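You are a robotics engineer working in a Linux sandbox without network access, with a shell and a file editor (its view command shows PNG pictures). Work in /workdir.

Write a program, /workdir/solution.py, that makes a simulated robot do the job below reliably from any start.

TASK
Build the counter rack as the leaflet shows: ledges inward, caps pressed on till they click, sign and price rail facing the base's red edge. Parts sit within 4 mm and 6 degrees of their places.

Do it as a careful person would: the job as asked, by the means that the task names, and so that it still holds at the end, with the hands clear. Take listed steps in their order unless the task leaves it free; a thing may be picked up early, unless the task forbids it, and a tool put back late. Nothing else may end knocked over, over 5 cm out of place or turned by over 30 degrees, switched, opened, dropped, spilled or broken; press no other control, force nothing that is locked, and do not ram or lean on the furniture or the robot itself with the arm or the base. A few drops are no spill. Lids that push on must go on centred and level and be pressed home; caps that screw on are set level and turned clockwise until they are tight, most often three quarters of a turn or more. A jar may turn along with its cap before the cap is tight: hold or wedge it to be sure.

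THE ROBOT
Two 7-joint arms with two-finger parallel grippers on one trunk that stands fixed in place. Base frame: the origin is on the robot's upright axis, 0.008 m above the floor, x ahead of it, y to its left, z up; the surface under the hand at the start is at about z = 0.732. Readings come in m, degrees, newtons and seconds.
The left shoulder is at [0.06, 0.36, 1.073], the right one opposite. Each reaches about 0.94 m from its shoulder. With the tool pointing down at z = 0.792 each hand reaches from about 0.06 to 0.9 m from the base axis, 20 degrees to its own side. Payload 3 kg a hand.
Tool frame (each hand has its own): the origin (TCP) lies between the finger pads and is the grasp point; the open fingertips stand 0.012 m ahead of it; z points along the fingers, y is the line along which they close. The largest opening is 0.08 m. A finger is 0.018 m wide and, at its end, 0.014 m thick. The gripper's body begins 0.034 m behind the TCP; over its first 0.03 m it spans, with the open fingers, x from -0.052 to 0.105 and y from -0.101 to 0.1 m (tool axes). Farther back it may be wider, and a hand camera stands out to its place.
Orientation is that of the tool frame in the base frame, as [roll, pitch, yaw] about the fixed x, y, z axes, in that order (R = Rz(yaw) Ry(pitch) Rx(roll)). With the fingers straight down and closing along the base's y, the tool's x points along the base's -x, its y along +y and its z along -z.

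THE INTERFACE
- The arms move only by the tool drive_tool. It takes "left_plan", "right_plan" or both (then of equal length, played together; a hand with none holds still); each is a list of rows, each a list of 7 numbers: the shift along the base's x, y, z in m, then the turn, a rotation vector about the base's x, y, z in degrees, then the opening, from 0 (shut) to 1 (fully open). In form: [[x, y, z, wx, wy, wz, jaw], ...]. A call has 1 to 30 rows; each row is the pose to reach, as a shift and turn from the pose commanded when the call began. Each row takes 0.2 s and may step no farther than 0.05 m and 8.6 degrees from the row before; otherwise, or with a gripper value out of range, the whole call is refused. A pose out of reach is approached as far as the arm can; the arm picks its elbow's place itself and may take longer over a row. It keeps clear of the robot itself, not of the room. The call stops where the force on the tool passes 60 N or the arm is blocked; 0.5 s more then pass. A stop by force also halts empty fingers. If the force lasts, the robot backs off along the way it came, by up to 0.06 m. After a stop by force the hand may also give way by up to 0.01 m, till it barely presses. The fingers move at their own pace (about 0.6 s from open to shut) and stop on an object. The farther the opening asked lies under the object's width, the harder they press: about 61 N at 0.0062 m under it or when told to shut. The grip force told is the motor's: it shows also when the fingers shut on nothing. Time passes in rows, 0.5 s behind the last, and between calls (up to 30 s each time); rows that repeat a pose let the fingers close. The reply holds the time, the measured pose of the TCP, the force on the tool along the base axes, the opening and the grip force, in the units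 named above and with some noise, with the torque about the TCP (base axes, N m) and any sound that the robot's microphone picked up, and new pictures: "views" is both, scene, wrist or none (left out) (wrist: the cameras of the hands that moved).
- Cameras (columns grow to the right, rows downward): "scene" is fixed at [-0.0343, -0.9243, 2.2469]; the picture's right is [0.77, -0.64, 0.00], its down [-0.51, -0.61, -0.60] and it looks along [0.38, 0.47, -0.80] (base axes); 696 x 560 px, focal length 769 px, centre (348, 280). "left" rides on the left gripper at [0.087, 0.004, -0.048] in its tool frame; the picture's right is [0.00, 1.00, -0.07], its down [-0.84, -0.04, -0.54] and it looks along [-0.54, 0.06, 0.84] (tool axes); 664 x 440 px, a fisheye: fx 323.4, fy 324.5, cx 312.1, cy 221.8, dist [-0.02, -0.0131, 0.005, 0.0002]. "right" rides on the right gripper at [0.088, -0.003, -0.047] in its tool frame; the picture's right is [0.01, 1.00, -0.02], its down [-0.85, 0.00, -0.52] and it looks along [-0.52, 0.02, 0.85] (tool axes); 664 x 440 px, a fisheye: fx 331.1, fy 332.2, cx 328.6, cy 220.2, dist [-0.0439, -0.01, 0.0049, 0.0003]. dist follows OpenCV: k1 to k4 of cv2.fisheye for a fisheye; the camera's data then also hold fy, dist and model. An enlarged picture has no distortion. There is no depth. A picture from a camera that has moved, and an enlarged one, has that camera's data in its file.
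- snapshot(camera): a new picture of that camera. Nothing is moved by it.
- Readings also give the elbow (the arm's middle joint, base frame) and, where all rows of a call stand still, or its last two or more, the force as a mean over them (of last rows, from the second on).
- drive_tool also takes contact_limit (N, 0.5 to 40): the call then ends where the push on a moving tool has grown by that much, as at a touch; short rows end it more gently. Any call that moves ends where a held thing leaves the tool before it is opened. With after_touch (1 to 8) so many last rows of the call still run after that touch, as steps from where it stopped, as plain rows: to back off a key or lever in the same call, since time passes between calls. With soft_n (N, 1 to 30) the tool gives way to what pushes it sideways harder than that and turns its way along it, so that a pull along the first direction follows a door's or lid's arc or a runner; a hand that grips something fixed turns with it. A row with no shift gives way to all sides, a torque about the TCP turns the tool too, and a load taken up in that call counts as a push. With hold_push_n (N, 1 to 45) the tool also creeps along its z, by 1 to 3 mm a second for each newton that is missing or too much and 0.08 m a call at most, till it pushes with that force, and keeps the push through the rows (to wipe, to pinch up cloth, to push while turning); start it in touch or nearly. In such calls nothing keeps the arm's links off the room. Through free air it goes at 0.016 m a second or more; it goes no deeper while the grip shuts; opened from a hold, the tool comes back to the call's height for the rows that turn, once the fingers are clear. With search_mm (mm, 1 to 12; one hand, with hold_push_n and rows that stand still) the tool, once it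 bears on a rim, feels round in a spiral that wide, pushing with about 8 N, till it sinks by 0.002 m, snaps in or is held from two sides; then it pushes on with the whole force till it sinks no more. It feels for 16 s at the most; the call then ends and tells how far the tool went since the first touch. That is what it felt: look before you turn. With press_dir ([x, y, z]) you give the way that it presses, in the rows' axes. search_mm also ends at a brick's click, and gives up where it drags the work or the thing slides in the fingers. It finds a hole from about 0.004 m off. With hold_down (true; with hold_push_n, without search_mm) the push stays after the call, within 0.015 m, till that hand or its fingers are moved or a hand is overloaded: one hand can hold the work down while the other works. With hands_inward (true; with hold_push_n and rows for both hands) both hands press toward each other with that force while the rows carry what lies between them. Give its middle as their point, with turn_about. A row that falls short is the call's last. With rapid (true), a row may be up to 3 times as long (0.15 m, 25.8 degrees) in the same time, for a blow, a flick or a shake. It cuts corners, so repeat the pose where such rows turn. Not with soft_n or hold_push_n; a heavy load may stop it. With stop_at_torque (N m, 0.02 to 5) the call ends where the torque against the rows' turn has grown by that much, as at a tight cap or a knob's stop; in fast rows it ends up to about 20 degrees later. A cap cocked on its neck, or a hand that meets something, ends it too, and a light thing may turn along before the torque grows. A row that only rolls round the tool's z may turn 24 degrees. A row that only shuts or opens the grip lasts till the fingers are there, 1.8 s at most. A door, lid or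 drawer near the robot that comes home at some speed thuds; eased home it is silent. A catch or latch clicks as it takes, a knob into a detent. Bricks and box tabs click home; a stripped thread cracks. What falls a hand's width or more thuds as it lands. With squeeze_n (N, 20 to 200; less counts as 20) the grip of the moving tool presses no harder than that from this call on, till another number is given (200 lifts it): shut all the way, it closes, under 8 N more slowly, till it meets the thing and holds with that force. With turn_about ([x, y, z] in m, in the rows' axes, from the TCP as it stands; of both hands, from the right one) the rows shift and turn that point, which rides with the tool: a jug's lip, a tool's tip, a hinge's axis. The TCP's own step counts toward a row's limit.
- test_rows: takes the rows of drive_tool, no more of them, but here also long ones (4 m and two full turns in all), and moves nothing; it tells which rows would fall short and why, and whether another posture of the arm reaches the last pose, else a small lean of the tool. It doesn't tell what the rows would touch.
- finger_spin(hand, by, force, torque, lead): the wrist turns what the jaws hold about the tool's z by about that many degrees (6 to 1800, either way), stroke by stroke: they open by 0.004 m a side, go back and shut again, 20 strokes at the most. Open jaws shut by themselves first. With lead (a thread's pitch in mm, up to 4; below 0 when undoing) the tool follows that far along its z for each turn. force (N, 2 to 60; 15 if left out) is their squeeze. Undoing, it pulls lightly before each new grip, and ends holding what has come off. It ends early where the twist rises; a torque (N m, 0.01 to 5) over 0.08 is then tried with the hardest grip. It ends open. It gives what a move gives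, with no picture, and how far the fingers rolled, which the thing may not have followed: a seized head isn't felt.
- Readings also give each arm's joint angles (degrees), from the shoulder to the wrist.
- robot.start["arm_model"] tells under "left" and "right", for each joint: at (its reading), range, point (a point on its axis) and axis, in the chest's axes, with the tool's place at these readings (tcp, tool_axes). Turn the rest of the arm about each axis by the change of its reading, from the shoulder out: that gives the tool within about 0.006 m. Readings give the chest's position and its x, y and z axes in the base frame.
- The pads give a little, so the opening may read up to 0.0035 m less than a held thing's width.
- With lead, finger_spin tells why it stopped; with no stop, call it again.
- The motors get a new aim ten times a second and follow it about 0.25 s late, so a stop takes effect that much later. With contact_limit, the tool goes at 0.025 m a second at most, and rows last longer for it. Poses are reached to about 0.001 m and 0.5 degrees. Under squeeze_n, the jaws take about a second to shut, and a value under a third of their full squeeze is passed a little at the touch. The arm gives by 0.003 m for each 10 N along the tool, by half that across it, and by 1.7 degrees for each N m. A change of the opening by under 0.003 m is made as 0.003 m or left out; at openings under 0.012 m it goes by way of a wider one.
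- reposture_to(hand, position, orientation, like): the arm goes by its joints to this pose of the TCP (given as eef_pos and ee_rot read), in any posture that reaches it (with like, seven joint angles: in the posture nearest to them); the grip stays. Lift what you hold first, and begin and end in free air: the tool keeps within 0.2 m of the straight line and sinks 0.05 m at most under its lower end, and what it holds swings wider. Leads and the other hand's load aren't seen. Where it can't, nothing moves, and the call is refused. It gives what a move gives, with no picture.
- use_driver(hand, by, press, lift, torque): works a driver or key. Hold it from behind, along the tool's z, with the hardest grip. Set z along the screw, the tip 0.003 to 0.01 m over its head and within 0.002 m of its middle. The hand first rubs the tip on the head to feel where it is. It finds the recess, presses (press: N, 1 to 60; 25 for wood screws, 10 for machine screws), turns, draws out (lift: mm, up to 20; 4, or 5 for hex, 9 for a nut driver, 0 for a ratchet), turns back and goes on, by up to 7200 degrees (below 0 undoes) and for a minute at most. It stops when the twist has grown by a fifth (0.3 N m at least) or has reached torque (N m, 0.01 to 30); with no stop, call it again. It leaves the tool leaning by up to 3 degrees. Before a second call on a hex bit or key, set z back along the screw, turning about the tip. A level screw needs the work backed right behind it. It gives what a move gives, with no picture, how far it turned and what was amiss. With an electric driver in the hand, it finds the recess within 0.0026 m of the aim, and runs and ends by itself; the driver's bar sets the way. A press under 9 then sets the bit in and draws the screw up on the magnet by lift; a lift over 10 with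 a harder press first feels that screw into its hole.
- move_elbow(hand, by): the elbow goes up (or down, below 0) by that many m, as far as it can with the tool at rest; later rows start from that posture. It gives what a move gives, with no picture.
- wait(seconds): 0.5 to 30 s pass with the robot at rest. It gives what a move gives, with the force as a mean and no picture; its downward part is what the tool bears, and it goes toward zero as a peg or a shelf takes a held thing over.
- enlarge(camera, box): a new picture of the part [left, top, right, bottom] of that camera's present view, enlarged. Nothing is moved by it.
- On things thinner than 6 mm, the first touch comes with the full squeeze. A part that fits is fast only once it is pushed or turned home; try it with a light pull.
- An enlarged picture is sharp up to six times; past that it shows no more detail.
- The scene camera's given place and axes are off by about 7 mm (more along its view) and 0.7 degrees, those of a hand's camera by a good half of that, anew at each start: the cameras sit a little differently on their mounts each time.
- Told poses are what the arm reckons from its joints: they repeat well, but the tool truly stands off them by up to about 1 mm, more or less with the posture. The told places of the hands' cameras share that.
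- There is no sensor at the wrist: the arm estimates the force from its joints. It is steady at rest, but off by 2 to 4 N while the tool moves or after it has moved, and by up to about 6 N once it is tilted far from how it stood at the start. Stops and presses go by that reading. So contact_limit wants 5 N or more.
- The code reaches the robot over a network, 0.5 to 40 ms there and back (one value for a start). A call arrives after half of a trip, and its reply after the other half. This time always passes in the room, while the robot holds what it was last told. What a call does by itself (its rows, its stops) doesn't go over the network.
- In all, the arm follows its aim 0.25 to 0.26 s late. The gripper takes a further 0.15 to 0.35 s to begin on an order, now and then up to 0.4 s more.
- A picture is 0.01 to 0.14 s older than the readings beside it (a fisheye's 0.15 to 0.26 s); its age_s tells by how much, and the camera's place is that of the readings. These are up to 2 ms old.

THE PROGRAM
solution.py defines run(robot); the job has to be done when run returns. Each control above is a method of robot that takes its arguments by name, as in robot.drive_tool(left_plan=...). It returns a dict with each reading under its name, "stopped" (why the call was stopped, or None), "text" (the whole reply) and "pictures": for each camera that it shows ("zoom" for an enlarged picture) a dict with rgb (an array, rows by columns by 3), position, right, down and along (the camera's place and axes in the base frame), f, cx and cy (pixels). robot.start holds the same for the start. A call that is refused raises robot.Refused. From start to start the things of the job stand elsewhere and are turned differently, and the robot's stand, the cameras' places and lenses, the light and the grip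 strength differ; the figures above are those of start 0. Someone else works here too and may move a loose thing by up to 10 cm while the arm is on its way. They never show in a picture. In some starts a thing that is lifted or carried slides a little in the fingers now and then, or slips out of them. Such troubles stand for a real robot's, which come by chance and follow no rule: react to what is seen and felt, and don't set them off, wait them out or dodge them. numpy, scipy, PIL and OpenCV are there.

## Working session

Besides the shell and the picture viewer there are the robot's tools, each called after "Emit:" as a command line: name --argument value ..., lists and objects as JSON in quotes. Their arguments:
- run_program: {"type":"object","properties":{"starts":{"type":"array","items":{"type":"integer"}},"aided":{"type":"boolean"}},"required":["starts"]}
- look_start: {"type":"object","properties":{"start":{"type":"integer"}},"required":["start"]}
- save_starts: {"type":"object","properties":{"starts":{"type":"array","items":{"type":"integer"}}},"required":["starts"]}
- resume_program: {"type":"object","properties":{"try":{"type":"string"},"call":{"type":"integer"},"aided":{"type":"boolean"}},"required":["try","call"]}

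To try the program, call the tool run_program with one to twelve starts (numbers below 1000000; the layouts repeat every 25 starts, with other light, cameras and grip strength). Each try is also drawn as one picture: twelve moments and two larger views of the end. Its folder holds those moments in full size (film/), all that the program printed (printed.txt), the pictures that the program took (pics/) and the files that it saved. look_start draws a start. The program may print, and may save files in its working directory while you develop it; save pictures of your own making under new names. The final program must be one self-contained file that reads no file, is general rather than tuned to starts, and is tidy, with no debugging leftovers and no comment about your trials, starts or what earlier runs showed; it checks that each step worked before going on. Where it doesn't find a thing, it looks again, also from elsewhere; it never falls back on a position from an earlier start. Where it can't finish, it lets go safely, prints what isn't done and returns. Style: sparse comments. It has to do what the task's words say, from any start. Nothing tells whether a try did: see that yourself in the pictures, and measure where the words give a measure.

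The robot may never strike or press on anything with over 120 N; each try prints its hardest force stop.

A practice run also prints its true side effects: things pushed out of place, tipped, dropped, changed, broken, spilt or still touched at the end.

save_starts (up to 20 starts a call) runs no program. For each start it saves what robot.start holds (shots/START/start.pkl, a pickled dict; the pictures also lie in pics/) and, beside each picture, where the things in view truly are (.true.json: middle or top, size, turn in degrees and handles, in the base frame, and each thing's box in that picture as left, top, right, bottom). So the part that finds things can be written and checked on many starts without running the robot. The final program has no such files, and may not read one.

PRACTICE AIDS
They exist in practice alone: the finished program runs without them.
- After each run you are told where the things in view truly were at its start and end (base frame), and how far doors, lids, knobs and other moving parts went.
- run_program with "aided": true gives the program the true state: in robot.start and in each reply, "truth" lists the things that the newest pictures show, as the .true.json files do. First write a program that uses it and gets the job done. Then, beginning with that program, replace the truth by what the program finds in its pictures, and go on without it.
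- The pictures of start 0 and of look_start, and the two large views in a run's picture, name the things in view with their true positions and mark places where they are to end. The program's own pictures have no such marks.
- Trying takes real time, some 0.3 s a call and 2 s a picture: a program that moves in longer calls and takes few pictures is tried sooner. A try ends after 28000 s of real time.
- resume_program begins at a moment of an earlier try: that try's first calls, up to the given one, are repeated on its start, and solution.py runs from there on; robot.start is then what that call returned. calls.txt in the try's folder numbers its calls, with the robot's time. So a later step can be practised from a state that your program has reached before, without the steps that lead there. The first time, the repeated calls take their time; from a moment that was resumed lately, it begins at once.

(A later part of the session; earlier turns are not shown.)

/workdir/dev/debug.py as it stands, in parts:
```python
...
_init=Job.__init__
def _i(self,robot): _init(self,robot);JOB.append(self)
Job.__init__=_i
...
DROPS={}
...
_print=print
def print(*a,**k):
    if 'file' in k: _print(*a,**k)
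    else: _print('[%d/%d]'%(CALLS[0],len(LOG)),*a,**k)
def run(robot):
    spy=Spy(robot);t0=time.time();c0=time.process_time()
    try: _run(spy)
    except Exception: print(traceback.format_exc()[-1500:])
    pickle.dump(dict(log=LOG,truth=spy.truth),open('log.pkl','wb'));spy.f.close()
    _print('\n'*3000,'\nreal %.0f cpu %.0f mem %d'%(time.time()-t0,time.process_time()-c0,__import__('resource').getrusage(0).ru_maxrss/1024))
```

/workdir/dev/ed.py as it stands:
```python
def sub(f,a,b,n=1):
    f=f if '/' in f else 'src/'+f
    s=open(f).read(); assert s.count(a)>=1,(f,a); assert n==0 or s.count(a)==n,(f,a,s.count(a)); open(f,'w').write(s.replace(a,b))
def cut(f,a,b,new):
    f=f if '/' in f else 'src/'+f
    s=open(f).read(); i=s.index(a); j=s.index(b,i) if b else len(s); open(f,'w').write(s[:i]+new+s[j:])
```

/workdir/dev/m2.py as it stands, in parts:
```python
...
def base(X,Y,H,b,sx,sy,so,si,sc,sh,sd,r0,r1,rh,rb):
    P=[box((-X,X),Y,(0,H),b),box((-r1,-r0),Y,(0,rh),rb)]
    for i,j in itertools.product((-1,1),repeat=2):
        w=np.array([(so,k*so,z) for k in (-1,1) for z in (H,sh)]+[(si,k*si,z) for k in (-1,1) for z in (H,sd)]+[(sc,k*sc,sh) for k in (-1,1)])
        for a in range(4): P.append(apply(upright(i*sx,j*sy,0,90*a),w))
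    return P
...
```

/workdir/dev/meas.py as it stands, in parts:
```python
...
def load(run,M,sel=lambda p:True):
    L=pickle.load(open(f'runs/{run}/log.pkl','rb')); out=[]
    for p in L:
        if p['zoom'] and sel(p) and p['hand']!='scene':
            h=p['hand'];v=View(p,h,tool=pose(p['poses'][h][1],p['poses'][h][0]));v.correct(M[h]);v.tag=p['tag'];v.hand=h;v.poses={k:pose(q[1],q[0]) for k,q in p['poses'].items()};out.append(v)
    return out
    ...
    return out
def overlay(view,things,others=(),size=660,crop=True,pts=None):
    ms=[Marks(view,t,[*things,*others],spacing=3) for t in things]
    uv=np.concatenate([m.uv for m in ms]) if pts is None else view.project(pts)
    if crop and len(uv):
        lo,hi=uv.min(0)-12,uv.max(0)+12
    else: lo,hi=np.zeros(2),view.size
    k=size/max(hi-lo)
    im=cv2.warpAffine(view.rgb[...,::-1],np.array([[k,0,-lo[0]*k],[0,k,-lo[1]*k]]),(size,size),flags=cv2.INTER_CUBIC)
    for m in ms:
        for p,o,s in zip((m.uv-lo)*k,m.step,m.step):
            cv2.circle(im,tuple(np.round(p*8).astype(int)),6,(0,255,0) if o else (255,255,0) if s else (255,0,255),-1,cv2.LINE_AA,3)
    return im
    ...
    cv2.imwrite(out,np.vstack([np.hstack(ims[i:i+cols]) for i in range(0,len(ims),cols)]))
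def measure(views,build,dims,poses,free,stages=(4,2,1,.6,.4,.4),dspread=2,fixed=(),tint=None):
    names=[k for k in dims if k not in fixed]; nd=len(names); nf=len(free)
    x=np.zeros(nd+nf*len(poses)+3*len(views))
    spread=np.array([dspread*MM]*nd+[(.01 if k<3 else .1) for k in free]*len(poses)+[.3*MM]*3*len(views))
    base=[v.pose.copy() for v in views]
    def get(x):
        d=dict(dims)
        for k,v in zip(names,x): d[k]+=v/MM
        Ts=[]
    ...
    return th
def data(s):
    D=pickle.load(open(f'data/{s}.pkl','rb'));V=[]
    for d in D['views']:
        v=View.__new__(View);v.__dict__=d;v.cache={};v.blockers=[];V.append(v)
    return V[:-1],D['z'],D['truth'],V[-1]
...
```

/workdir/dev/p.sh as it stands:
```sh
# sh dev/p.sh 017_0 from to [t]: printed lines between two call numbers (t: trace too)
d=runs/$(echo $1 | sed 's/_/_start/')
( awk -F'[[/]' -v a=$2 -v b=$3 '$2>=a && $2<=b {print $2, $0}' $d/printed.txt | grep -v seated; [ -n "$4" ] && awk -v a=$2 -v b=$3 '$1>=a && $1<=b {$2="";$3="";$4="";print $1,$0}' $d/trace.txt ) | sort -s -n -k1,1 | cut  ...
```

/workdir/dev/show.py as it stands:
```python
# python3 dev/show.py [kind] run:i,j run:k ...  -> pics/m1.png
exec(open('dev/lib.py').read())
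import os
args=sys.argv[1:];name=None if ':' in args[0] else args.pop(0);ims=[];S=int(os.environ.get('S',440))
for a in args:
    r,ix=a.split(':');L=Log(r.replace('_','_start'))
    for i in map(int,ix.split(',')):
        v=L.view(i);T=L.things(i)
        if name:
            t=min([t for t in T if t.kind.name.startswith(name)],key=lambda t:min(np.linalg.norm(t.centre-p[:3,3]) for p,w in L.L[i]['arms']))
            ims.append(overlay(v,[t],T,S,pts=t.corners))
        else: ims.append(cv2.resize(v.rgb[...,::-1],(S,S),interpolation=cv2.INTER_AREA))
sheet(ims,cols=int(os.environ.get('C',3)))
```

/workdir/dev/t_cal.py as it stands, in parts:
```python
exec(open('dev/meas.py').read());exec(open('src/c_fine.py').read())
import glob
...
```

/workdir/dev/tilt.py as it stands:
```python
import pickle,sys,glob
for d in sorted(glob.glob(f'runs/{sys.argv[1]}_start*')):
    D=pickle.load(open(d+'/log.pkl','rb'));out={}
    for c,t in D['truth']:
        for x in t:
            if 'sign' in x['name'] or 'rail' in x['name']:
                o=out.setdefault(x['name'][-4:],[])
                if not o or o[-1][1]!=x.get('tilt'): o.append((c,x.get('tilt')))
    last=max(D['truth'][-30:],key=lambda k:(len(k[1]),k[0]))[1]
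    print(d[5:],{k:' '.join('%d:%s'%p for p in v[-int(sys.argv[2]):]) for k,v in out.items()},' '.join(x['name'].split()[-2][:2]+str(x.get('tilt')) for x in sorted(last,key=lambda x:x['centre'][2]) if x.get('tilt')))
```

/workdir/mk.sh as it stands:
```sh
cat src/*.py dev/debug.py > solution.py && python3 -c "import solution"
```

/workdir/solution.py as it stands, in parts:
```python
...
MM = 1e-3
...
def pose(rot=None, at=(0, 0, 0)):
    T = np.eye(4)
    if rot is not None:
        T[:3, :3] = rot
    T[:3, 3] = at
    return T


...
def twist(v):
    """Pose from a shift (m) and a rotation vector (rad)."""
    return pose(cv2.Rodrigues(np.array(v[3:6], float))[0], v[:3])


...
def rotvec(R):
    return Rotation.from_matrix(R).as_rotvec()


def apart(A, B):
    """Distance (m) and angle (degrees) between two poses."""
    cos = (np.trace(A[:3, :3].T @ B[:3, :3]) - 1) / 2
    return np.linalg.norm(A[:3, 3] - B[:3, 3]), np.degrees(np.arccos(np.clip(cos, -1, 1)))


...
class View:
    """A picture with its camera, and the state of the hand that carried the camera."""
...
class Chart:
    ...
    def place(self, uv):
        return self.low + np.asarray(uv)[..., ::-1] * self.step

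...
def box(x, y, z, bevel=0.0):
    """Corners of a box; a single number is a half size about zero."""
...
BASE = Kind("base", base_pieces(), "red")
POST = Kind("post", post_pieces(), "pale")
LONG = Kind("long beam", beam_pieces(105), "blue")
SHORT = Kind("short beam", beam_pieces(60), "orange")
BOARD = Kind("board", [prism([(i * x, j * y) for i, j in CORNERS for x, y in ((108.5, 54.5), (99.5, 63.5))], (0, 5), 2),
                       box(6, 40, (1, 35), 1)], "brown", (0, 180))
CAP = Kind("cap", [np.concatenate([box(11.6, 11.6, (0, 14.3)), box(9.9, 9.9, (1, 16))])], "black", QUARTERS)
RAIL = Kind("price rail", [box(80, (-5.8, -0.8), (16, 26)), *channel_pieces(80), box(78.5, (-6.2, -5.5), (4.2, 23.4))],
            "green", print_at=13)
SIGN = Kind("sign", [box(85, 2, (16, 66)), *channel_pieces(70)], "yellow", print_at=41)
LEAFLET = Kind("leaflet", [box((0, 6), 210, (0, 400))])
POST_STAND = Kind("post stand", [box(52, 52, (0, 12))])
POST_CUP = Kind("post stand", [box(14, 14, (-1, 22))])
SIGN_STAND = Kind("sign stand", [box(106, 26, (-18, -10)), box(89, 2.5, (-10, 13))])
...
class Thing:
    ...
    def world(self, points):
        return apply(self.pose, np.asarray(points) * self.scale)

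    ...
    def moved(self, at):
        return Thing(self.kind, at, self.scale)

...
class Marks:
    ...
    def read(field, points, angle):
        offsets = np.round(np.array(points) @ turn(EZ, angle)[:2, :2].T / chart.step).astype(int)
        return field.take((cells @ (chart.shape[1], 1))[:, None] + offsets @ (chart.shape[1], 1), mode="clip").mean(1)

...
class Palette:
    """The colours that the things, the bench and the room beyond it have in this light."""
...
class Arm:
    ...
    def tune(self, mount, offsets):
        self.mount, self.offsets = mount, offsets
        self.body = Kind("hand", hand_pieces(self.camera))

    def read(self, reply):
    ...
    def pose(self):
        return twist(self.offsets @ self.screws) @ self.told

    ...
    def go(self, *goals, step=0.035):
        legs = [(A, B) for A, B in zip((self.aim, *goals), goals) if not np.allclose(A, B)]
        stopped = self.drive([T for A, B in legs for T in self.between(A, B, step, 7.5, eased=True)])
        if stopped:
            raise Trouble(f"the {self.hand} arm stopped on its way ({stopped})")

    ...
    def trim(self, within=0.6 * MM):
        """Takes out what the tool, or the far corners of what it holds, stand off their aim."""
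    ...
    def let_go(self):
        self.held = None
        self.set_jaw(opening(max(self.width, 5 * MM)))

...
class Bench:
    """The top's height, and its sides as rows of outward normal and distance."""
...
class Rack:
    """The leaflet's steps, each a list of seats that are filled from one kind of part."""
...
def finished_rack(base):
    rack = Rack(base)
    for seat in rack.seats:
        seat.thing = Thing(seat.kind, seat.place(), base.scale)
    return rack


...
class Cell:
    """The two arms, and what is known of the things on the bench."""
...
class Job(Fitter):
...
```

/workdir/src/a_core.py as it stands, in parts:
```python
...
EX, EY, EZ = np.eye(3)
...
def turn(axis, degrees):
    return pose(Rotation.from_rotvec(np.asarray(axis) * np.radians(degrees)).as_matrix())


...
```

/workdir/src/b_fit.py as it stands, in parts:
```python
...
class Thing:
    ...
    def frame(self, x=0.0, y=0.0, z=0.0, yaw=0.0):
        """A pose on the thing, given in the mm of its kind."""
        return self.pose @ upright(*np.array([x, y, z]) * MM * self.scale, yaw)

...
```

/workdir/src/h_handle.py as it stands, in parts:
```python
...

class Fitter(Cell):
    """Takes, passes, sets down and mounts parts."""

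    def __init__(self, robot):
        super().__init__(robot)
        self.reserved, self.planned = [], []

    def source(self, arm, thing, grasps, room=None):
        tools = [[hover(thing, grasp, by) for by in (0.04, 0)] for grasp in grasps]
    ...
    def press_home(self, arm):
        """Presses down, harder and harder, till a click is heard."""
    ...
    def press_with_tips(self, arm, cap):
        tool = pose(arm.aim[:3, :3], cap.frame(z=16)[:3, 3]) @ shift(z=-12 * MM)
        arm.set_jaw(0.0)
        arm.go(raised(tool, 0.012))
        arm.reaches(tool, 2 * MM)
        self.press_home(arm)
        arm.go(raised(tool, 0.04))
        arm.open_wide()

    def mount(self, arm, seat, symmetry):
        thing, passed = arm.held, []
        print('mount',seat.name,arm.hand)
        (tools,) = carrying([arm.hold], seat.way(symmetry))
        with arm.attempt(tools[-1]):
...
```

Emit:
run_program --starts '[26,29,32,33,36,10,27]' --aided true

```text
start 26: the program ran to its end; ended at 1414 s after 907 calls; force stops 0; side effects: none; picture: runs/018_start26/film.png
truly, at the start (base frame, m): shelf board middle [0.671, 0.491, 0.763], turned 7.0 degrees; yellow header sign middle [0.936, 0.374, 0.796], turned 70.0 degrees; green price rail middle [0.89, 0.391, 0.777], turned 70.0 degrees; shelf board middle [0.641, 0.312, 0.763], turned 6.0 degrees; counter rack base middle [0.756, 0.088, 0.767], turned -68.0 degrees; long beam middle [0.624, 0.005, 0.758], turned -85.0 degrees; long beam middle [0.556, 0.02, 0.758], turned -85.0 degrees; short beam middle [0.815, -0.075, 0.758], turned 9.0 degrees; short beam middle [0.805, -0.118, 0.758], turned 2.0 degrees; short beam middle [0.823, -0.171, 0.758], turned 5.0 degrees; long beam middle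 [0.661, -0.244, 0.758], turned -93.0 degrees; long beam middle [0.606, -0.217, 0.758], turned -77.0 degrees; short beam middle [0.83, -0.216, 0.758], turned 23.0 degrees; rack post middle [0.846, -0.262, 0.843], turned 117.0 degrees; rack post middle [0.799, -0.286, 0.843], turned 27.0 degrees; rack post middle [0.881, -0.311, 0.843], turned 27.0 degrees
truly, at the end (base frame, m): shelf board middle [0.668, -0.034, 0.825], turned 114.0 degrees; yellow header sign middle [0.936, 0.374, 0.796], turned 70.0 degrees; green price rail middle [0.89, 0.391, 0.777], turned 70.0 degrees; shelf board middle [0.641, 0.312, 0.763], turned 6.0 degrees; counter rack base middle [0.668, -0.034, 0.767], turned -66.0 degrees; long beam middle [0.686, -0.376, 0.758], turned -180.0 degrees; long beam middle [0.752, -0.402, 0.758], turned 180.0 degrees; short beam middle [0.625, 0.064, 0.817], turned -156.0 degrees; short beam middle [0.712, -0.131, 0.817], turned 24.0 degrees; short beam middle [0.823, -0.171, 0.758], turned 5.0 degrees; long beam middle [0.726, -0.009, 0.816], turned 114.0 degrees; long beam middle [0.61, -0.058, 0.816], turned -66.0 degrees; short beam middle [0.712, -0.131, 0.905], turned 24.0 degrees; rack post middle [0.683, 0.09, 0.843], turned -156.0 degrees; rack post middle [0.567, 0.039, 0.843], turned -66.0 degrees; rack post middle [0.77, -0.107, 0.843], turned 114.0 degrees























































































































































































































































































































































































































































































































































































































































































































































































































































































































































































































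
















































































































































































































































































































































































































































































































































































































































































































































































































































































































































































































































































































































































































































































































































































































































































































































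 
real 1227 cpu 235 mem 434

start 29: the program ran to its end; ended at 2417 s after 1693 calls; force stops 0; side effects: none; picture: runs/018_start29/film.png
truly, at the start (base frame, m): shelf board middle [0.655, 0.434, 0.754], turned -3.0 degrees; yellow header sign middle [0.865, 0.342, 0.788], turned -91.0 degrees; green price rail middle [0.814, 0.343, 0.768], turned -91.0 degrees; shelf board middle [0.658, 0.274, 0.754], turned 6.0 degrees; counter rack base middle [0.761, 0.046, 0.757], turned -85.0 degrees; long beam middle [0.627, 0.077, 0.748], turned -81.0 degrees; long beam middle [0.565, 0.087, 0.748], turned -80.0 degrees; short beam middle [0.79, -0.135, 0.748], turned -4.0 degrees; short beam middle [0.819, -0.173, 0.748], turned 2.0 degrees; short beam middle [0.81, -0.21, 0.748], turned 2.0 degrees; long beam middle [0.644, -0.293, 0.748], turned -90.0 degrees; long beam middle [0.582, -0.295, 0.748], turned -99.0 degrees; short beam middle [0.848, -0.253, 0.748], turned 4.0 degrees; rack post middle [0.89, -0.324, 0.836], turned 92.0 degrees; rack post middle [0.835, -0.326, 0.836], turned 2.0 degrees; rack post middle [0.903, -0.384, 0.836], turned 2.0 degrees
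truly, at the end (base frame, m): shelf board middle [0.639, 0.004, 0.908], turned -85.0 degrees; yellow header sign middle [0.707, 0.012, 0.934], turned -85.0 degrees; green price rail middle [0.57, -0.001, 0.913], turned -85.0 degrees; shelf board middle [0.64, 0.005, 0.817], turned 95.0 degrees; counter rack base middle [0.639, 0.005, 0.757], turned -85.0 degrees; long beam middle [0.703, 0.011, 0.9], turned 95.0 degrees; long beam middle [0.704, 0.011, 0.809], turned 95.0 degrees; short beam middle [0.63, 0.115, 0.9], turned -175.0 degrees; short beam middle [0.649, -0.105, 0.809], turned 5.0 degrees; short beam middle [0.63, 0.115, 0.809], turned -175.0 degrees; long beam middle [0.575, -0.001, 0.809], turned -85.0 degrees; long beam middle [0.575, 0.0, 0.9], turned -85.0 degrees; short beam middle [0.649, -0.105, 0.9], turned 5.0 degrees; rack post middle [0.695, 0.122, 0.836], turned -175.0 degrees; rack post middle [0.584, -0.112, 0.836], turned 5.0 degrees; rack post middle [0.714, -0.1, 0.836], turned 95.0 degrees















































































































































































































































































































































































































































































































































































































































































































































































































































































































































































































































































































































































































































































































































































































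
























































































































































































































































































































































































































































































































































































































































































































































































































































































































































































































































































































































 
real 2020 cpu 240 mem 436

start 32: the program ran to its end; ended at 1404 s after 1001 calls; force stops 0; side effects: none; picture: runs/018_start32/film.png
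truly, at the start (base frame, m): shelf board middle [0.694, 0.421, 0.761], turned -24.0 degrees; yellow header sign middle [0.916, 0.283, 0.793], turned -83.0 degrees; green price rail middle [0.868, 0.277, 0.774], turned -83.0 degrees; shelf board middle [0.678, 0.199, 0.761], turned 3.0 degrees; counter rack base middle [0.785, -0.031, 0.764], turned -82.0 degrees; long beam middle [0.614, 0.006, 0.755], turned -92.0 degrees; long beam middle [0.568, -0.047, 0.755], turned -91.0 degrees; short beam middle [0.796, -0.203, 0.755], turned 17.0 degrees; short beam middle [0.794, -0.253, 0.755], turned 2.0 degrees; short beam middle [0.782, -0.295, 0.755], turned -1.0 degrees; long beam middle [0.643, -0.311, 0.755], turned -80.0 degrees; long beam middle [0.579, -0.281, 0.755], turned -92.0 degrees; short beam middle [0.822, -0.359, 0.755], turned 2.0 degrees; rack post middle [0.79, -0.413, 0.839], turned 125.0 degrees; rack post middle [0.747, -0.443, 0.839], turned 35.0 degrees; rack post middle [0.832, -0.455, 0.839], turned 30.0 degrees
truly, at the end (base frame, m): shelf board middle [0.655, -0.026, 0.821], turned -83.0 degrees; yellow header sign middle [0.916, 0.283, 0.793], turned -83.0 degrees; green price rail middle [0.868, 0.277, 0.774], turned -83.0 degrees; shelf board middle [0.655, -0.026, 0.908], turned 98.0 degrees; counter rack base middle [0.655, -0.026, 0.764], turned -83.0 degrees; long beam middle [0.717, -0.018, 0.9], turned 97.0 degrees; long beam middle [0.594, -0.034, 0.9], turned -83.0 degrees; short beam middle [0.642, 0.078, 0.9], turned -173.0 degrees; short beam middle [0.642, 0.079, 0.813], turned -173.0 degrees; short beam middle [0.669, -0.131, 0.813], turned 7.0 degrees; long beam middle [0.717, -0.019, 0.813], turned 97.0 degrees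; long beam middle [0.594, -0.035, 0.813], turned -83.0 degrees; short beam middle [0.669, -0.13, 0.9], turned 7.0 degrees; rack post middle [0.732, -0.123, 0.839], turned 98.0 degrees; rack post middle [0.704, 0.087, 0.839], turned -172.0 degrees; rack post middle [0.607, -0.139, 0.839], turned 7.0 degrees











































































































































































































































































































































































































































































































































































































































































































































































































































































































































































































































































































































































































































































































































































































































































































































































































































































































































































































































































































































































































































































































































































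




























































































































































































































































































































































































 
real 1210 cpu 103 mem 441

start 33: the program ran to its end; ended at 1687 s after 1199 calls; force stops 0; side effects: none; picture: runs/018_start33/film.png
truly, at the start (base frame, m): shelf board middle [0.687, 0.369, 0.754], turned 15.0 degrees; yellow header sign middle [0.909, 0.225, 0.786], turned 91.0 degrees; green price rail middle [0.862, 0.224, 0.767], turned 91.0 degrees; shelf board middle [0.659, 0.194, 0.754], turned 0.0 degrees; counter rack base middle [0.782, -0.029, 0.758], turned -95.0 degrees; long beam middle [0.648, -0.058, 0.749], turned -94.0 degrees; long beam middle [0.568, -0.065, 0.749], turned -88.0 degrees; short beam middle [0.747, -0.185, 0.749], turned 0.0 degrees; short beam middle [0.773, -0.245, 0.749], turned 1.0 degrees; short beam middle [0.76, -0.324, 0.749], turned -12.0 degrees; long beam middle [0.623, -0.331, 0.749], turned -100.0 degrees; long beam middle [0.569, -0.344, 0.749], turned -98.0 degrees; short beam middle [0.888, -0.309, 0.749], turned 1.0 degrees; rack post middle [0.815, -0.445, 0.831], turned 71.0 degrees; rack post middle [0.767, -0.428, 0.831], turned -19.0 degrees; rack post middle [0.805, -0.501, 0.831], turned -16.0 degrees
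truly, at the end (base frame, m): shelf board middle [0.687, 0.369, 0.754], turned 15.0 degrees; yellow header sign middle [0.909, 0.225, 0.786], turned 91.0 degrees; green price rail middle [0.862, 0.224, 0.767], turned 91.0 degrees; shelf board middle [0.659, 0.194, 0.754], turned 0.0 degrees; counter rack base middle [0.782, -0.029, 0.758], turned -95.0 degrees; long beam middle [0.648, -0.058, 0.749], turned -94.0 degrees; long beam middle [0.568, -0.065, 0.749], turned -88.0 degrees; short beam middle [0.747, -0.185, 0.749], turned 0.0 degrees; short beam middle [0.773, -0.245, 0.749], turned 1.0 degrees; short beam middle [0.76, -0.324, 0.749], turned -12.0 degrees; long beam middle [0.623, -0.331, 0.749], turned -100.0 degrees; long beam middle [0.569, -0.344, 0.749], turned -98.0 degrees; short beam middle [0.888, -0.309, 0.749], turned 1.0 degrees; rack post middle [0.815, -0.445, 0.831], turned 71.0 degrees; rack post middle [0.767, -0.428, 0.831], turned -19.0 degrees; rack post middle [0.805, -0.501, 0.831], turned -16.0 degrees






























































































































































































































































































































































































































































































































































































































































































































































































































































































































































































































































































































































































































































































































































































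










































































































































































































































































































































































































































































































































































































































































































































































































































































































































































































































































































































































 
real 1126 cpu 64 mem 381

start 36: the program ran to its end; ended at 2543 s after 1615 calls; force stops 0; side effects: none; picture: runs/018_start36/film.png
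truly, at the start (base frame, m): shelf board middle [0.718, 0.4, 0.765], turned -42.0 degrees; yellow header sign middle [0.931, 0.236, 0.799], turned 108.0 degrees; green price rail middle [0.883, 0.22, 0.779], turned 108.0 degrees; shelf board middle [0.672, 0.209, 0.765], turned -8.0 degrees; counter rack base middle [0.767, -0.049, 0.769], turned -87.0 degrees; long beam middle [0.612, -0.114, 0.76], turned -103.0 degrees; long beam middle [0.574, 0.006, 0.76], turned -85.0 degrees; short beam middle [0.783, -0.226, 0.76], turned 10.0 degrees; short beam middle [0.772, -0.287, 0.76], turned -11.0 degrees; short beam middle [0.767, -0.331, 0.76], turned 3.0 degrees; long beam middle [0.587, -0.369, 0.76], turned -95.0 degrees; long beam middle [0.534, -0.336, 0.76], turned -101.0 degrees; short beam middle [0.791, -0.368, 0.76], turned 2.0 degrees; rack post middle [0.845, -0.427, 0.847], turned 106.0 degrees; rack post middle [0.793, -0.442, 0.847], turned 16.0 degrees; rack post middle [0.872, -0.483, 0.847], turned 16.0 degrees
truly, at the end (base frame, m): shelf board middle [0.65, -0.051, 0.829], turned -87.0 degrees; yellow header sign middle [0.931, 0.236, 0.799], turned 108.0 degrees; green price rail middle [0.883, 0.22, 0.779], turned 108.0 degrees; shelf board middle [0.65, -0.051, 0.92], turned -87.0 degrees; counter rack base middle [0.65, -0.05, 0.769], turned -87.0 degrees; long beam middle [0.586, -0.054, 0.82], turned -87.0 degrees; long beam middle [0.586, -0.054, 0.911], turned -87.0 degrees; short beam middle [0.644, 0.06, 0.911], turned -177.0 degrees; short beam middle [0.657, -0.16, 0.911], turned 3.0 degrees; short beam middle [0.657, -0.161, 0.82], turned 3.0 degrees; long beam middle [0.715, -0.047, 0.82], turned 93.0 degrees; long beam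 middle [0.715, -0.047, 0.911], turned 93.0 degrees; short beam middle [0.644, 0.06, 0.82], turned -177.0 degrees; rack post middle [0.578, 0.057, 0.847], turned -87.0 degrees; rack post middle [0.592, -0.165, 0.847], turned 3.0 degrees; rack post middle [0.723, -0.158, 0.847], turned 93.0 degrees





















































































































































































































































































































































































































































































































































































































































































































































































































































































































































































































































































































































































































































































































































































































































































































































































































































































































































































































































































































































































































































































































































































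


















































































































































































































































































































































































 
real 2091 cpu 304 mem 407

start 10: the program ran to its end; ended at 1540 s after 1075 calls; force stops 0; side effects: none; picture: runs/018_start10/film.png
truly, at the start (base frame, m): shelf board middle [0.735, 0.407, 0.754], turned -20.0 degrees; yellow header sign middle [0.942, 0.259, 0.786], turned -122.0 degrees; green price rail middle [0.901, 0.285, 0.767], turned -122.0 degrees; shelf board middle [0.701, 0.227, 0.754], turned -1.0 degrees; counter rack base middle [0.756, -0.037, 0.757], turned -83.0 degrees; long beam middle [0.612, -0.009, 0.748], turned -91.0 degrees; long beam middle [0.569, -0.045, 0.748], turned -92.0 degrees; short beam middle [0.805, -0.194, 0.748], turned 2.0 degrees; short beam middle [0.797, -0.226, 0.748], turned 2.0 degrees; short beam middle [0.779, -0.281, 0.748], turned 15.0 degrees; long beam middle [0.64, -0.281, 0.748], turned -100.0 degrees; long beam middle [0.564, -0.336, 0.748], turned -89.0 degrees; short beam middle [0.837, -0.318, 0.748], turned 5.0 degrees; rack post middle [0.817, -0.386, 0.832], turned 90.0 degrees; rack post middle [0.764, -0.386, 0.832], turned 0.0 degrees; rack post middle [0.826, -0.444, 0.832], turned 0.0 degrees
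truly, at the end (base frame, m): shelf board middle [0.65, -0.015, 0.901], turned -83.0 degrees; yellow header sign middle [0.714, -0.007, 0.925], turned -83.0 degrees; green price rail middle [0.584, -0.024, 0.906], turned -82.0 degrees; shelf board middle [0.65, -0.015, 0.814], turned 97.0 degrees; counter rack base middle [0.649, -0.015, 0.757], turned -83.0 degrees; long beam middle [0.588, -0.023, 0.893], turned -82.0 degrees; long beam middle [0.711, -0.006, 0.893], turned 97.0 degrees; short beam middle [0.636, 0.089, 0.806], turned -173.0 degrees; short beam middle [0.664, -0.119, 0.893], turned 7.0 degrees; short beam middle [0.663, -0.12, 0.806], turned 7.0 degrees; long beam middle [0.711, -0.008, 0.806], turned 97.0 degrees; long beam middle [0.588, -0.023, 0.806], turned -83.0 degrees; short beam middle [0.637, 0.089, 0.893], turned -172.0 degrees; rack post middle [0.698, 0.098, 0.832], turned -173.0 degrees; rack post middle [0.601, -0.128, 0.832], turned 7.0 degrees; rack post middle [0.574, 0.082, 0.832], turned -83.0 degrees



























































































































































































































































































































































































































































































































































































































































































































































































































































































































































































































































































































































































































































































































































































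












































































































































































































































































































































































































































































































































































































































































































































































































































































































































































































































































































































































 
real 1319 cpu 131 mem 448

start 27: the program ran to its end; ended at 2519 s after 1663 calls; force stops 0; side effects: none; picture: runs/018_start27/film.png
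truly, at the start (base frame, m): shelf board middle [0.624, 0.457, 0.753], turned -9.0 degrees; yellow header sign middle [0.881, 0.363, 0.785], turned 57.0 degrees; green price rail middle [0.841, 0.389, 0.766], turned 57.0 degrees; shelf board middle [0.655, 0.269, 0.753], turned 5.0 degrees; counter rack base middle [0.752, 0.039, 0.756], turned -76.0 degrees; long beam middle [0.626, 0.004, 0.748], turned -78.0 degrees; long beam middle [0.556, 0.076, 0.748], turned -93.0 degrees; short beam middle [0.81, -0.122, 0.748], turned -2.0 degrees; short beam middle [0.787, -0.166, 0.748], turned 7.0 degrees; short beam middle [0.827, -0.221, 0.748], turned 7.0 degrees; long beam middle [0.619, -0.276, 0.748], turned -95.0 degrees; long beam middle [0.579, -0.251, 0.748], turned -91.0 degrees; short beam middle [0.801, -0.275, 0.748], turned 15.0 degrees; rack post middle [0.882, -0.322, 0.831], turned 89.0 degrees; rack post middle [0.83, -0.32, 0.831], turned -1.0 degrees; rack post middle [0.891, -0.38, 0.831], turned -4.0 degrees
truly, at the end (base frame, m): shelf board middle [0.651, -0.005, 0.9], turned -76.0 degrees; yellow header sign middle [0.711, 0.011, 0.924], turned -76.0 degrees; green price rail middle [0.841, 0.39, 0.766], turned 57.0 degrees; shelf board middle [0.649, -0.005, 0.813], turned 104.0 degrees; counter rack base middle [0.65, -0.005, 0.756], turned -76.0 degrees; long beam middle [0.591, -0.02, 0.892], turned -76.0 degrees; long beam middle [0.59, -0.02, 0.805], turned -76.0 degrees; short beam middle [0.625, 0.097, 0.805], turned -166.0 degrees; short beam middle [0.676, -0.107, 0.892], turned 14.0 degrees; short beam middle [0.677, -0.107, 0.805], turned 14.0 degrees; long beam middle [0.71, 0.01, 0.805], turned 104.0 degrees; long beam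 middle [0.71, 0.01, 0.892], turned 104.0 degrees; short beam middle [0.625, 0.097, 0.892], turned -166.0 degrees; rack post middle [0.685, 0.113, 0.831], turned -166.0 degrees; rack post middle [0.616, -0.123, 0.831], turned 14.0 degrees; rack post middle [0.564, 0.082, 0.831], turned -76.0 degrees



















































































































































































































































































































































































































































































































































































































































































































































































































































































































































































































































































































































































































































































































































































































































































































































































































































































































































































































































































































































































































































































































































































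




















































































































































































































































































































































































 
real 1971 cpu 196 mem 442
```

```bash
cd /workdir; for s in 26 32 33; do echo == $s; grep -E "Setback|Error|Not done|rejected|hunt" runs/018_start$s/printed.txt | cut -c1-150 | sed 's/^\[[0-9/]*\]/&/' | awk '{k=$0; sub(/^[^ ]* /,"",k); if(c[k]++<2) print}' | head -22; done
```

```text
== 26
[511/100] Setback: the fingers missed a long beam
[530/104]    hunt long beam 0.94 0.51 [ 0.69 -0.37  0.76] 1 low -0.1
[539/107]    hunt long beam 0.86 0.57 [ 0.69 -0.37  0.76] 0 low -0.3
[553/111]    hunt long beam 0.98 0.40 [ 0.75 -0.4   0.76] 0 low -0.7
[564/114]    hunt long beam 0.91 0.56 [ 0.75 -0.4   0.76] 1 low -0.0
[755/154] Setback: no hand can take a short beam
[772/158] Setback: no hand can take a short beam
[907/202] Not done: upper left beam, upper rear beam, upper front beam, upper board, cap 1, cap 2, cap 3, cap 4, sign, price rail
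== 32
[70/20] rejected price rail 0.4 [0.94 0.71]
[70/20] rejected price rail 0.48 [0.84 0.71]
[799/170] Setback: a cap slipped out of the fingers
[815/174]    hunt cap 0.98 0.04 [ 0.96 -0.09  0.76] 91 low -0.1
[824/177]    hunt cap 0.97 0.33 [ 0.96 -0.09  0.76] 90 low 0.3
[841/181] Setback: no hand can take a cap
[856/185] Setback: no hand can take a cap
[1001/225] Not done: cap 3, sign, price rail
== 33
[70/20] Setback: the base is not in sight
[140/40] Setback: the base is not in sight
[1199/340] Not done: the whole rack, as its parts were not found
```

```bash
cd /workdir && for s in 36 27 29 10; do echo == $s; grep -E "Setback|Error|Not done|hunt|pass|touch" runs/018_start$s/printed.txt | cut -c1-130 | awk '{k=$0; sub(/^[^ ]* /,"",k); if(c[k]++<3) print}' | head -32; done; S=200 C=5 python3 dev/show.py 018_33:0,3,5,6,7,13,15,16,17,18
```

```text
== 36
[83/23] Setback: a long beam slipped out of the fingers
[99/27]    hunt long beam 0.83 -0.04 [ 0.6  -0.12  0.75] 72 low -5.2
[109/30]    hunt long beam 0.81 0.56 [ 0.6  -0.12  0.75] 82 low -0.4
[261/54] Setback: a post slipped out of the fingers
[280/58]    hunt post 0.76 -0.11 [0.6  0.08 0.77] 90 low 12.0
[289/61]    hunt post 0.81 -0.03 [0.6  0.08 0.77] 90 low 11.8
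[344/71]    touch 1 0 [-2.4  2.4  0.6] [ 0.65  0.1  25.68]
[350/73] Setback: the post 2 may not sit right
[372/77] Setback: the post 2 does not sit right
[384/81]    hunt post 0.82 -0.23 [0.61 0.05 0.77] 90 low 11.6
[402/84]    hunt post 0.80 -0.08 [0.61 0.05 0.77] 90 low 11.2
[460/96] Setback: the post 3 may not sit right
[480/100] Setback: the post 3 does not sit right
[502/104]    hunt post 0.78 0.09 [0.65 0.12 0.77] 93 low 4.9
[511/107]    hunt post 0.80 0.16 [0.65 0.12 0.77] 93 low 4.9
[644/134] Setback: a short beam is not where it was
[665/138]    hunt short beam 0.70 -0.58 [ 0.85 -0.31  0.75] 123 low -8.2
[733/158]    hunt short beam 0.84 0.54 [ 0.84 -0.3   0.76] 2 low -1.6
[744/161]    hunt short beam 0.82 0.57 [ 0.84 -0.3   0.76] 0 low -0.5
[759/165]    hunt cap 0.36 -0.22 [ 0.51 -0.77  0.8 ] 52 low 40.4
[769/168]    hunt cap 0.37 -0.37 [ 0.52 -0.81  0.76] 101 low -0.6
[839/188]    hunt cap 0.90 -0.06 [ 0.55 -0.17  0.76] 1 low -0.2
[849/191]    hunt cap 0.90 0.32 [ 0.55 -0.17  0.76] 2 low -0.5
[951/215] pass [0.64 0.24 1.08] [-0.23  0.71 -0.67] [-0.15 -0.7  -0.7 ] [20.77  0.   20.22]
[1174/260] Setback: a long beam slipped out of the fingers
[1192/264]    hunt long beam 0.86 0.03 [ 0.52 -0.35  0.75] 82 low -3.8
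[1201/267]    hunt long beam 0.85 0.62 [ 0.52 -0.35  0.75] 90 low -0.4
[1225/273] pass [0.64 0.24 0.95] [ 0.17  0.75 -0.63] [ 0.31 -0.66 -0.68] [36.41  0.   21.16]
[1463/316] Setback: no hand can take a cap
[1480/320] Setback: no hand can take a cap
[1493/324] Setback: no hand can take a cap
[1615/364] Not done: cap 3, sign, price rail
== 27
[957/194] Setback: the sign may not sit right
[978/198] Setback: the sign does not sit right
[1002/202]    hunt sign 0.91 0.44 [0.71 0.01 0.92] 7 low 155.2
[1012/205]    hunt sign 0.87 0.53 [0.71 0.01 0.92] 7 low 154.7
[1071/216] Setback: the sign may not sit right
[1092/220] Setback: the sign does not sit right
[1115/224]    hunt sign 0.90 0.43 [0.71 0.01 0.92] 8 low 155.0
[1125/227]    hunt sign 0.87 0.52 [0.71 0.01 0.92] 8 low 154.7
[1185/238] Setback: the sign may not sit right
[1206/242] Setback: the sign does not sit right
[1229/246]    hunt sign 0.89 0.43 [0.71 0.01 0.92] 8 low 155.0
[1239/249]    hunt sign 0.88 0.52 [0.71 0.01 0.92] 8 low 154.8
[1338/268]    hunt sign 0.92 0.43 [0.71 0.01 0.92] 8 low 155.0
[1348/271]    hunt sign 0.87 0.48 [0.71 0.01 0.92] 8 low 155.1
[1456/290]    hunt sign 0.87 0.43 [0.71 0.01 0.92] 8 low 154.9
[1467/293]    hunt sign 0.86 0.51 [0.71 0.01 0.92] 8 low 154.9
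[1570/312]    hunt sign 0.88 0.44 [0.71 0.01 0.92] 8 low 154.9
[1580/315]    hunt sign 0.88 0.51 [0.71 0.01 0.92] 8 low 154.9
[1663/330] Not done: sign, price rail
== 29
[927/189] Setback: the sign may not sit right
[946/193] Setback: the sign does not sit right
[961/197]    hunt sign 0.87 0.25 [0.71 0.01 0.93] 8 low 162.8
[971/200]    hunt sign 0.90 0.42 [0.71 0.01 0.93] 8 low 163.2
[1019/212] Setback: the sign may not sit right
[1038/216] Setback: the sign does not sit right
[1054/220]    hunt sign 0.90 0.26 [0.71 0.01 0.93] 7 low 162.7
[1064/223]    hunt sign 0.90 0.43 [0.71 0.01 0.93] 7 low 162.9
[1105/234] Setback: the sign may not sit right
[1124/238] Setback: the sign does not sit right
[1140/242]    hunt sign 0.88 0.28 [0.71 0.01 0.93] 8 low 162.4
[1150/245]    hunt sign 0.91 0.43 [0.71 0.01 0.93] 8 low 163.0
[1229/265]    hunt sign 0.90 0.27 [0.71 0.01 0.93] 7 low 162.7
[1239/268]    hunt sign 0.94 0.43 [0.71 0.01 0.93] 6 low 163.1
[1348/294]    hunt sign 0.89 0.27 [0.71 0.01 0.93] 6 low 163.1
[1358/297]    hunt sign 0.94 0.43 [0.71 0.01 0.93] 6 low 163.2
[1433/316]    hunt sign 0.91 0.27 [0.71 0.01 0.93] 6 low 162.7
[1443/319]    hunt sign 0.91 0.43 [0.71 0.01 0.93] 6 low 163.1
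[1523/338]    hunt sign 0.90 0.27 [0.71 0.01 0.93] 8 low 162.9
[1533/341]    hunt sign 0.95 0.43 [0.71 0.01 0.93] 8 low 162.8
[1615/361]    hunt sign 0.91 0.27 [0.71 0.01 0.93] 8 low 162.7
[1625/364]    hunt sign 0.94 0.43 [0.71 0.01 0.93] 8 low 162.9
== 10
[498/103] Setback: a board slipped out of the fingers
[514/107]    hunt board 0.75 0.38 [0.7  0.23 0.74] 1 low -1.6
[523/110]    hunt board 0.72 0.32 [0.7  0.23 0.74] 1 low -1.5
[931/195] Setback: the sign may not sit right
[950/199] Setback: the sign does not sit right
[963/203]    hunt sign 0.90 0.42 [ 0.71 -0.01  0.92] 8 low 155.3
[972/206]    hunt sign 0.93 0.57 [ 0.71 -0.01  0.92] 8 low 155.1
```

View /workdir/pics/m1.png

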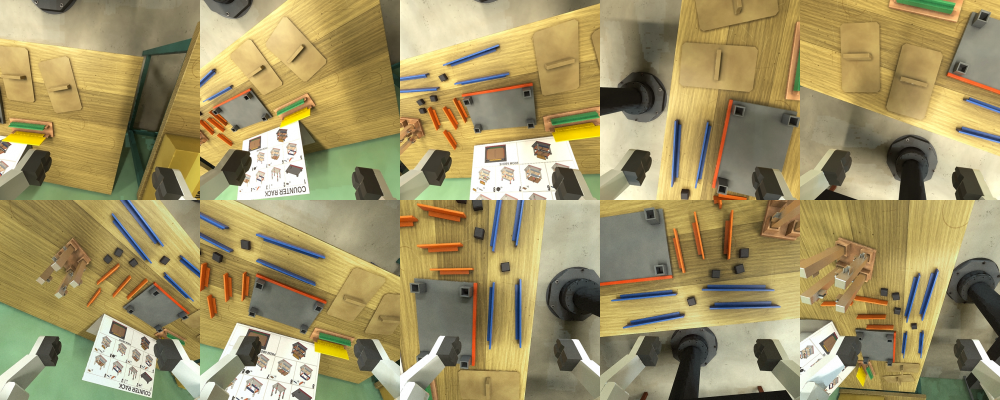

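```bash
cd /workdir && python3 dev/tilt.py 018 40 | grep -E "start(10|27|29)" | cut -c1-520; sh dev/p.sh 018_10 895 1075 | grep -vE "confirm|costs|rack " | sed 's/  */ /g'; grep -E "seated (sign|price)" runs/018_start10/printed.txt; sh dev/p.sh 018_27 1239 1338 | grep -vE "confirm|costs|rack " | sed 's/  */ /g'
```

```text
018_start10 {'sign': '1:0 908:8 909:20 911:10 912:3 927:8 998:4 1006:3 1007:4 1015:3 1016:4', 'rail': '1:0 1028:9 1029:11 1030:12 1032:4 1034:7 1035:6 1041:4 1042:3'} sh3 sh3 lo4 lo4 lo3 lo4 sh3 sh3 pr3 he4
018_start27 {'sign': '1:0 930:1 931:0 932:11 934:4 945:3 946:4 949:3 953:6 954:7 1049:4 1052:3 1064:4 1067:8 1161:7 1163:3 1170:4 1181:8 1276:4 1289:8 1385:7 1387:3 1388:4 1389:3 1393:4 1401:3 1405:8 1506:3 1514:4 1523:8 1617:4 1625:3 1633:4 1634:8', 'rail': '1:0'} lo4 sh3 sh3 lo4 lo4 sh3 lo4 sh2 he8
018_start29 {'sign': '1:0 899:7 902:6 903:3 921:4 923:8 995:3 1015:6 1016:7 1086:4 1094:3 1101:8 1174:3 1188:4 1191:6 1260:7 1262:4 1269:3 1276:4 1278:3 1280:5 1308:6 1380:3 1395:5 1396:6 1464:5 1466:4 1479:3 1481:4 1483:8 1558:4 1566:3 1576:8 1649:3 1665:4', 'rail': '1:0 1292:3 1295:0 1296:4 1302:3 1307:4'} lo4 sh3 sh3 lo4 ra1 lo4 sh3 lo4 sh3 pr4 he4
[897/188] take sign left [0.94 0.26 0.78] 0 [54.06 -2.85 67.21] [ 0. 0.41 -0.91]
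[908/189] width 4.6 3.9
[909/189] mount sign left
[919/191] grip 0.91 [0.95 0.86] [-0.91 0.14 0.87] [ 0.52 -2.47 -0.07]
[921/191] leg 0 [ 0.3 -0.4 -0.36] [-0.37 -0.21 -0.27] [ 0.7 -1.6 -2.6]
[924/193] grip 0.87 [0.96 0.78] [ 0.67 -0.03 0.05] [ 0.01 -0.15 -0.07]
[926/193] leg 1 [0.39 0.02 0.29] [-0.39 -0.06 -0.17] [2. 1.3 0.7]
[931/195] Setback: the sign may not sit right
[950/199] Setback: the sign does not sit right
[963/203] hunt sign 0.90 0.42 [ 0.71 -0.01 0.92] 8 low 155.3
[972/206] hunt sign 0.93 0.57 [ 0.71 -0.01 0.92] 8 low 155.1
[972/206] jogged 0.44 0.89 [ 17.33 -13.35]
[984/210] take sign left [ 0.71 -0.01 0.92] 8 [-13.51 0. 61.06] [ 0. 0. -1.]
[996/211] width 3.2 3.9
[997/211] mount sign left
[1004/213] grip 0.90 [0.9 0.88] [ 0.39 0.11 -0.73] [-0.09 0.04 -0.17]
[1009/213] leg 0 [-0.5 0.63 -0.28] [0.02 0.1 0.12] [ 0.9 -2. -0.9]
[1012/215] grip 0.90 [0.93 0.85] [ 0.15 -0.14 -0.05] [-0.1 -0.02 -0.01]
[1014/215] leg 1 [0.19 0.34 0.49] [ 0.22 -0.02 0.12] [ 1.5 0.3 -0.1]
[1019/217] take price rail left [0.92 0.27 0.77] 0 [67.57 -5.12 31.34] [ 0. 0.28 -0.96]
[1028/218] width 3.8 4.8
[1029/218] mount price rail left
[1040/220] slid 0.78 0.91
[1040/220] grip 0.91 [0.87 0.71] [0.28 0.37 1.22] [ 2.15 -0.21 -0.05]
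[1043/220] leg 0 [-0.24 -0.23 -0.27] [ 0.19 -0.01 0.15] [ 1.5 -2.5 0.6]
[1046/222] grip 0.88 [0.97 0.8 ] [-0.16 0.15 0.42] [-0.23 -0.08 0.02]
[1049/222] leg 1 [-0.04 0.39 -0.24] [-0.18 0.21 0.07] [ 2.3 -1.6 -1.3]
[931/195]    seated sign 0.88 [0.54 0.87 0.  ] [ 4.53 -0.05  0.  ] True tilt 8.0
[950/199]    seated sign 0.93 [0.75 0.39 0.17] [ 4.37 -0.03  0.03] True tilt 7.9
[1019/217]    seated sign 0.92 [ 0.2  -0.51  0.6 ] [-0.03 -0.05 -0.27] True tilt 3.5
[1054/224]    seated price rail 0.89 [-0.59  0.57 -0.35] [-0.21 -0.07 -0.1 ] True tilt 3.7
[1072/228]    seated price rail 0.88 [ 0.6  -0.03  0.09] [ 0.09 -0.01  0.08] True tilt 3.4
[1072/228]    seated sign 0.96 [ 0.23 -0.16  0.06] [ 0.18 -0.02 -0.15] True tilt 3.7
[1239/249] hunt sign 0.88 0.52 [0.71 0.01 0.92] 8 low 154.8
[1261/253] take sign left [0.71 0.01 0.92] 8 [ 0. 0. 60.75] [ 0. 0. -1.]
[1274/254] width 3.1 3.8
[1275/254] mount sign left
[1281/256] grip 0.93 [0.92 0.92] [-0.2 0.06 0.18] [0.18 0.23 0.07]
[1283/256] leg 0 [ 0.39 -0.42 -0.52] [ 0.14 -0.07 0.05] [-0.1 0.2 -1. ]
[1286/258] grip 0.89 [0.92 0.83] [0.25 0.11 0.81] [ 0.05 -0.36 0.04]
[1288/258] leg 1 [ 0.64 -0.09 -0.09] [-0.11 -0.04 0.02] [-0.5 0.2 -2.2]
[1293/260] Setback: the sign may not sit right
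[1314/264] Setback: the sign does not sit right
[1338/268] hunt sign 0.92 0.43 [0.71 0.01 0.92] 8 low 155.0
```

```bash
cd /workdir && export OMP_NUM_THREADS=1 && cat > dev/restore.py <<'EOF'

import pickle
ALLK=[BASE,POST,LONG,SHORT,BOARD,CAP,RAIL,SIGN,LEAFLET,POST_STAND,POST_CUP,SIGN_STAND]
def kind_of(n,k): return min([K for K in ALLK if K.name==n],key=lambda K:abs(len(K.skin)-k))
class Log:
    def __init__(s,run):
        if 'start' not in run: run=run.replace('_','_start')
        D=pickle.load(open(f'/workdir/runs/{run}/log.pkl','rb'));s.L=D['log'];s.truth=dict(D['truth']);s.start=D.get('start')
    def view(s,i):
        v=View.__new__(View);v.__dict__=dict(s.L[i]['view'],cache={});v.rgb=cv2.imdecode(v.rgb,1);return v
    def things(s,i): return [Thing(kind_of(n,k),T,c) for n,T,c,k in s.L[i]['things']]
def seat_all(T,skip=None):
    R=Rack(next(t for t in T if t.kind is BASE))
    for seat in R.seats:
        try: P=seat.place()
        except AttributeError: break
        c=Thing(seat.kind,P,R.base.scale).centre
        seat.thing=next((t for t in T if t.kind is seat.kind and t is not skip and np.linalg.norm(t.centre-c)<.006),None)
        seat.clicked=bool(seat.thing) and seat.kind is CAP
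    return R
def restore(j,L,i,palette=True):
    from scipy.optimize import least_squares
    e=L.L[i];T=L.things(i);j.bench=Bench(*e['bench']);j.scale=T[0].scale
    for a in j.arms:
        V=[x['view'] for x in L.L[22:] if x['view']['hand']==a.hand][:60]
        def res(x):
            D=[inv(v['pose'])@twist(x[6:]@v['screws'])@v['told']@twist(x[:6]) for v in V]
            return np.concatenate([np.append(d[:3,3],rotvec(d[:3,:3])) for d in D]+[x*1e-3])
        x=least_squares(res,np.zeros(13)).x;a.tune(twist(x[:6]),x[6:])
        if e['held'] is not None and e['view']['hand']==a.hand: a.held,a.grip,a.jaw=T[e['held']],e['grip'],0.0
    j.rack=seat_all(T,None if e['held'] is None else T[e['held']]);j.stock=T
    for n,P,Q in e['lost']:
        t=Thing(kind_of(n,0),P,j.scale);t.lost,t.taken_from=True,Q;T.append(t)
    j.sited=len(j.rack.things)>1 or apart(j.rack.base.pose,L.things(21)[0].pose)[0]>.03
    if j.sited:
        j.planned=finished_rack(j.rack.base.moved(j.rack.base.pose)).things[:-2];j.reserved=[j.planned[0].world(box(0.11,0.17,0.0))]
    j.palette=Palette([L.view(k) for k in range(20)],L.things(22),j.bench) if palette else True
    return j
EOF
cat > dev/lib.py <<'EOF'
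import sys,pickle,time,glob
for f in sorted(glob.glob('src/*.py'))+['dev/restore.py']: exec(compile(open(f).read(),f,'exec'))
np.set_printoptions(precision=2,suppress=True,linewidth=170,legacy='1.25')
_m=open('dev/meas.py').read()
exec(_m[_m.index('def overlay'):_m.index('def measure')]+_m[_m.index('def data'):])
class Fake:
    Refused=RuntimeError
    def __init__(s,n=0): s.start=pickle.load(open(f'shots/{n}/start.pkl','rb'))
def job_at(run,i,palette=False):
    L=Log(run);j=restore(Job(Fake()),L,i,palette)
    for a,(p,w) in zip(j.arms,L.L[i]['arms']): a.offsets=np.zeros(7);a.told=a.aim=p;a.width=w
    return j,L
EOF
echo 'cat src/*.py dev/restore.py dev/debug.py dev/opts.py > solution.py && python3 -c "import solution"' > mk.sh
python3 - <<'EOF'
exec(open('dev/ed.py').read())
sub('dev/debug.py','def _i(self,robot): _init(self,robot);JOB.append(self)','''RESUME=None
def _i(self,robot):
    _init(self,robot);JOB.append(self)
    if RESUME: restore(self,Log(RESUME[0]),RESUME[1])''')
sub('dev/debug.py',"_print('\\n'*3000,","_print(' '*3000,")
sub('h_handle.py','''                    self.press_home(arm)
                arm.let_go()
''','''                    self.press_home(arm)
                if thing.kind is SIGN:
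                    # With its channel's inner wall against the beam, the sign can't tip farther than the beam does.
                    arm.trim(0.4 * MM)
                    arm.go(pose(at=1.1 * MM * thing.pose[:3, 1]) @ arm.aim)
                    D=inv(seat.place())@thing.pose;print('   snug',D[:3,3]*1e3,np.degrees(rotvec(D[:3,:3])),arm.force)
                arm.let_go()
''')
EOF
cat > dev/opts.py <<'EOF'
RESUME=('018_27',254)
N=[0]
_cs=Cell.check_seat
def _c(self,views,seat):
    r=_cs(self,views,seat)
    if seat.kind is SIGN and N[0]<10:
        N[0]+=1;t=seat.thing;seat.thing=None;AGAIN.append(t)
        return True
    return r
AGAIN=[]
Cell.check_seat=_c
EOF
sh mk.sh
grep -E "^(1274|1275|1276) " runs/018_start27/trace.txt | cut -c1-150; sed -n '1274,1276p' runs/018_start27/calls.txt | cut -c1-100
```

```text
1274 drive_tool 1888.2 drive_arms left [0.7078, 0.0089, 0.9517] [-0.3, -0.2, -0.9] 0.0031 
1275 drive_tool 1890.1 drive_arms left [0.7033, 0.0081, 0.9869] [0.0, -0.8, -3.0] 0.0031 
1276 drive_tool 1891.5 drive_arms left [0.7091, 0.0089, 0.9962] [-1.2, 0.5, -1.3] 0.0031 
1274 1888.2 s drive_tool
1275 1890.1 s drive_tool
1276 1891.5 s drive_tool
```

```bash
cd /workdir && python3 - <<'EOF'
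exec(open('dev/ed.py').read())
sub('h_handle.py','pose(at=1.1 * MM * thing.pose[:3, 1])','pose(at=SNUG * thing.pose[:3, 1])')
sub('h_handle.py','class Fitter(Cell):','SNUG = 1.1 * MM\n\n\nclass Fitter(Cell):')
EOF
cat > dev/opts.py <<'EOF'
RESUME=('018_27',254)
N=[0]
_cs=Cell.check_seat
def _c(self,views,seat):
    global SNUG
    r=_cs(self,views,seat)
    if seat.kind is SIGN and N[0]<11:
        print('SNUG',SNUG);N[0]+=1;t=seat.thing;seat.thing=None;SNUG=(1.1,1.6,.6)[N[0]%3]*MM
        if not r: t.pose=t.frame(z=13)@turn(EX,4)@inv(t.frame(z=13))@t.pose
        return True
    return r
Cell.check_seat=_c
EOF
sh mk.sh
```

```text
(no output)
```

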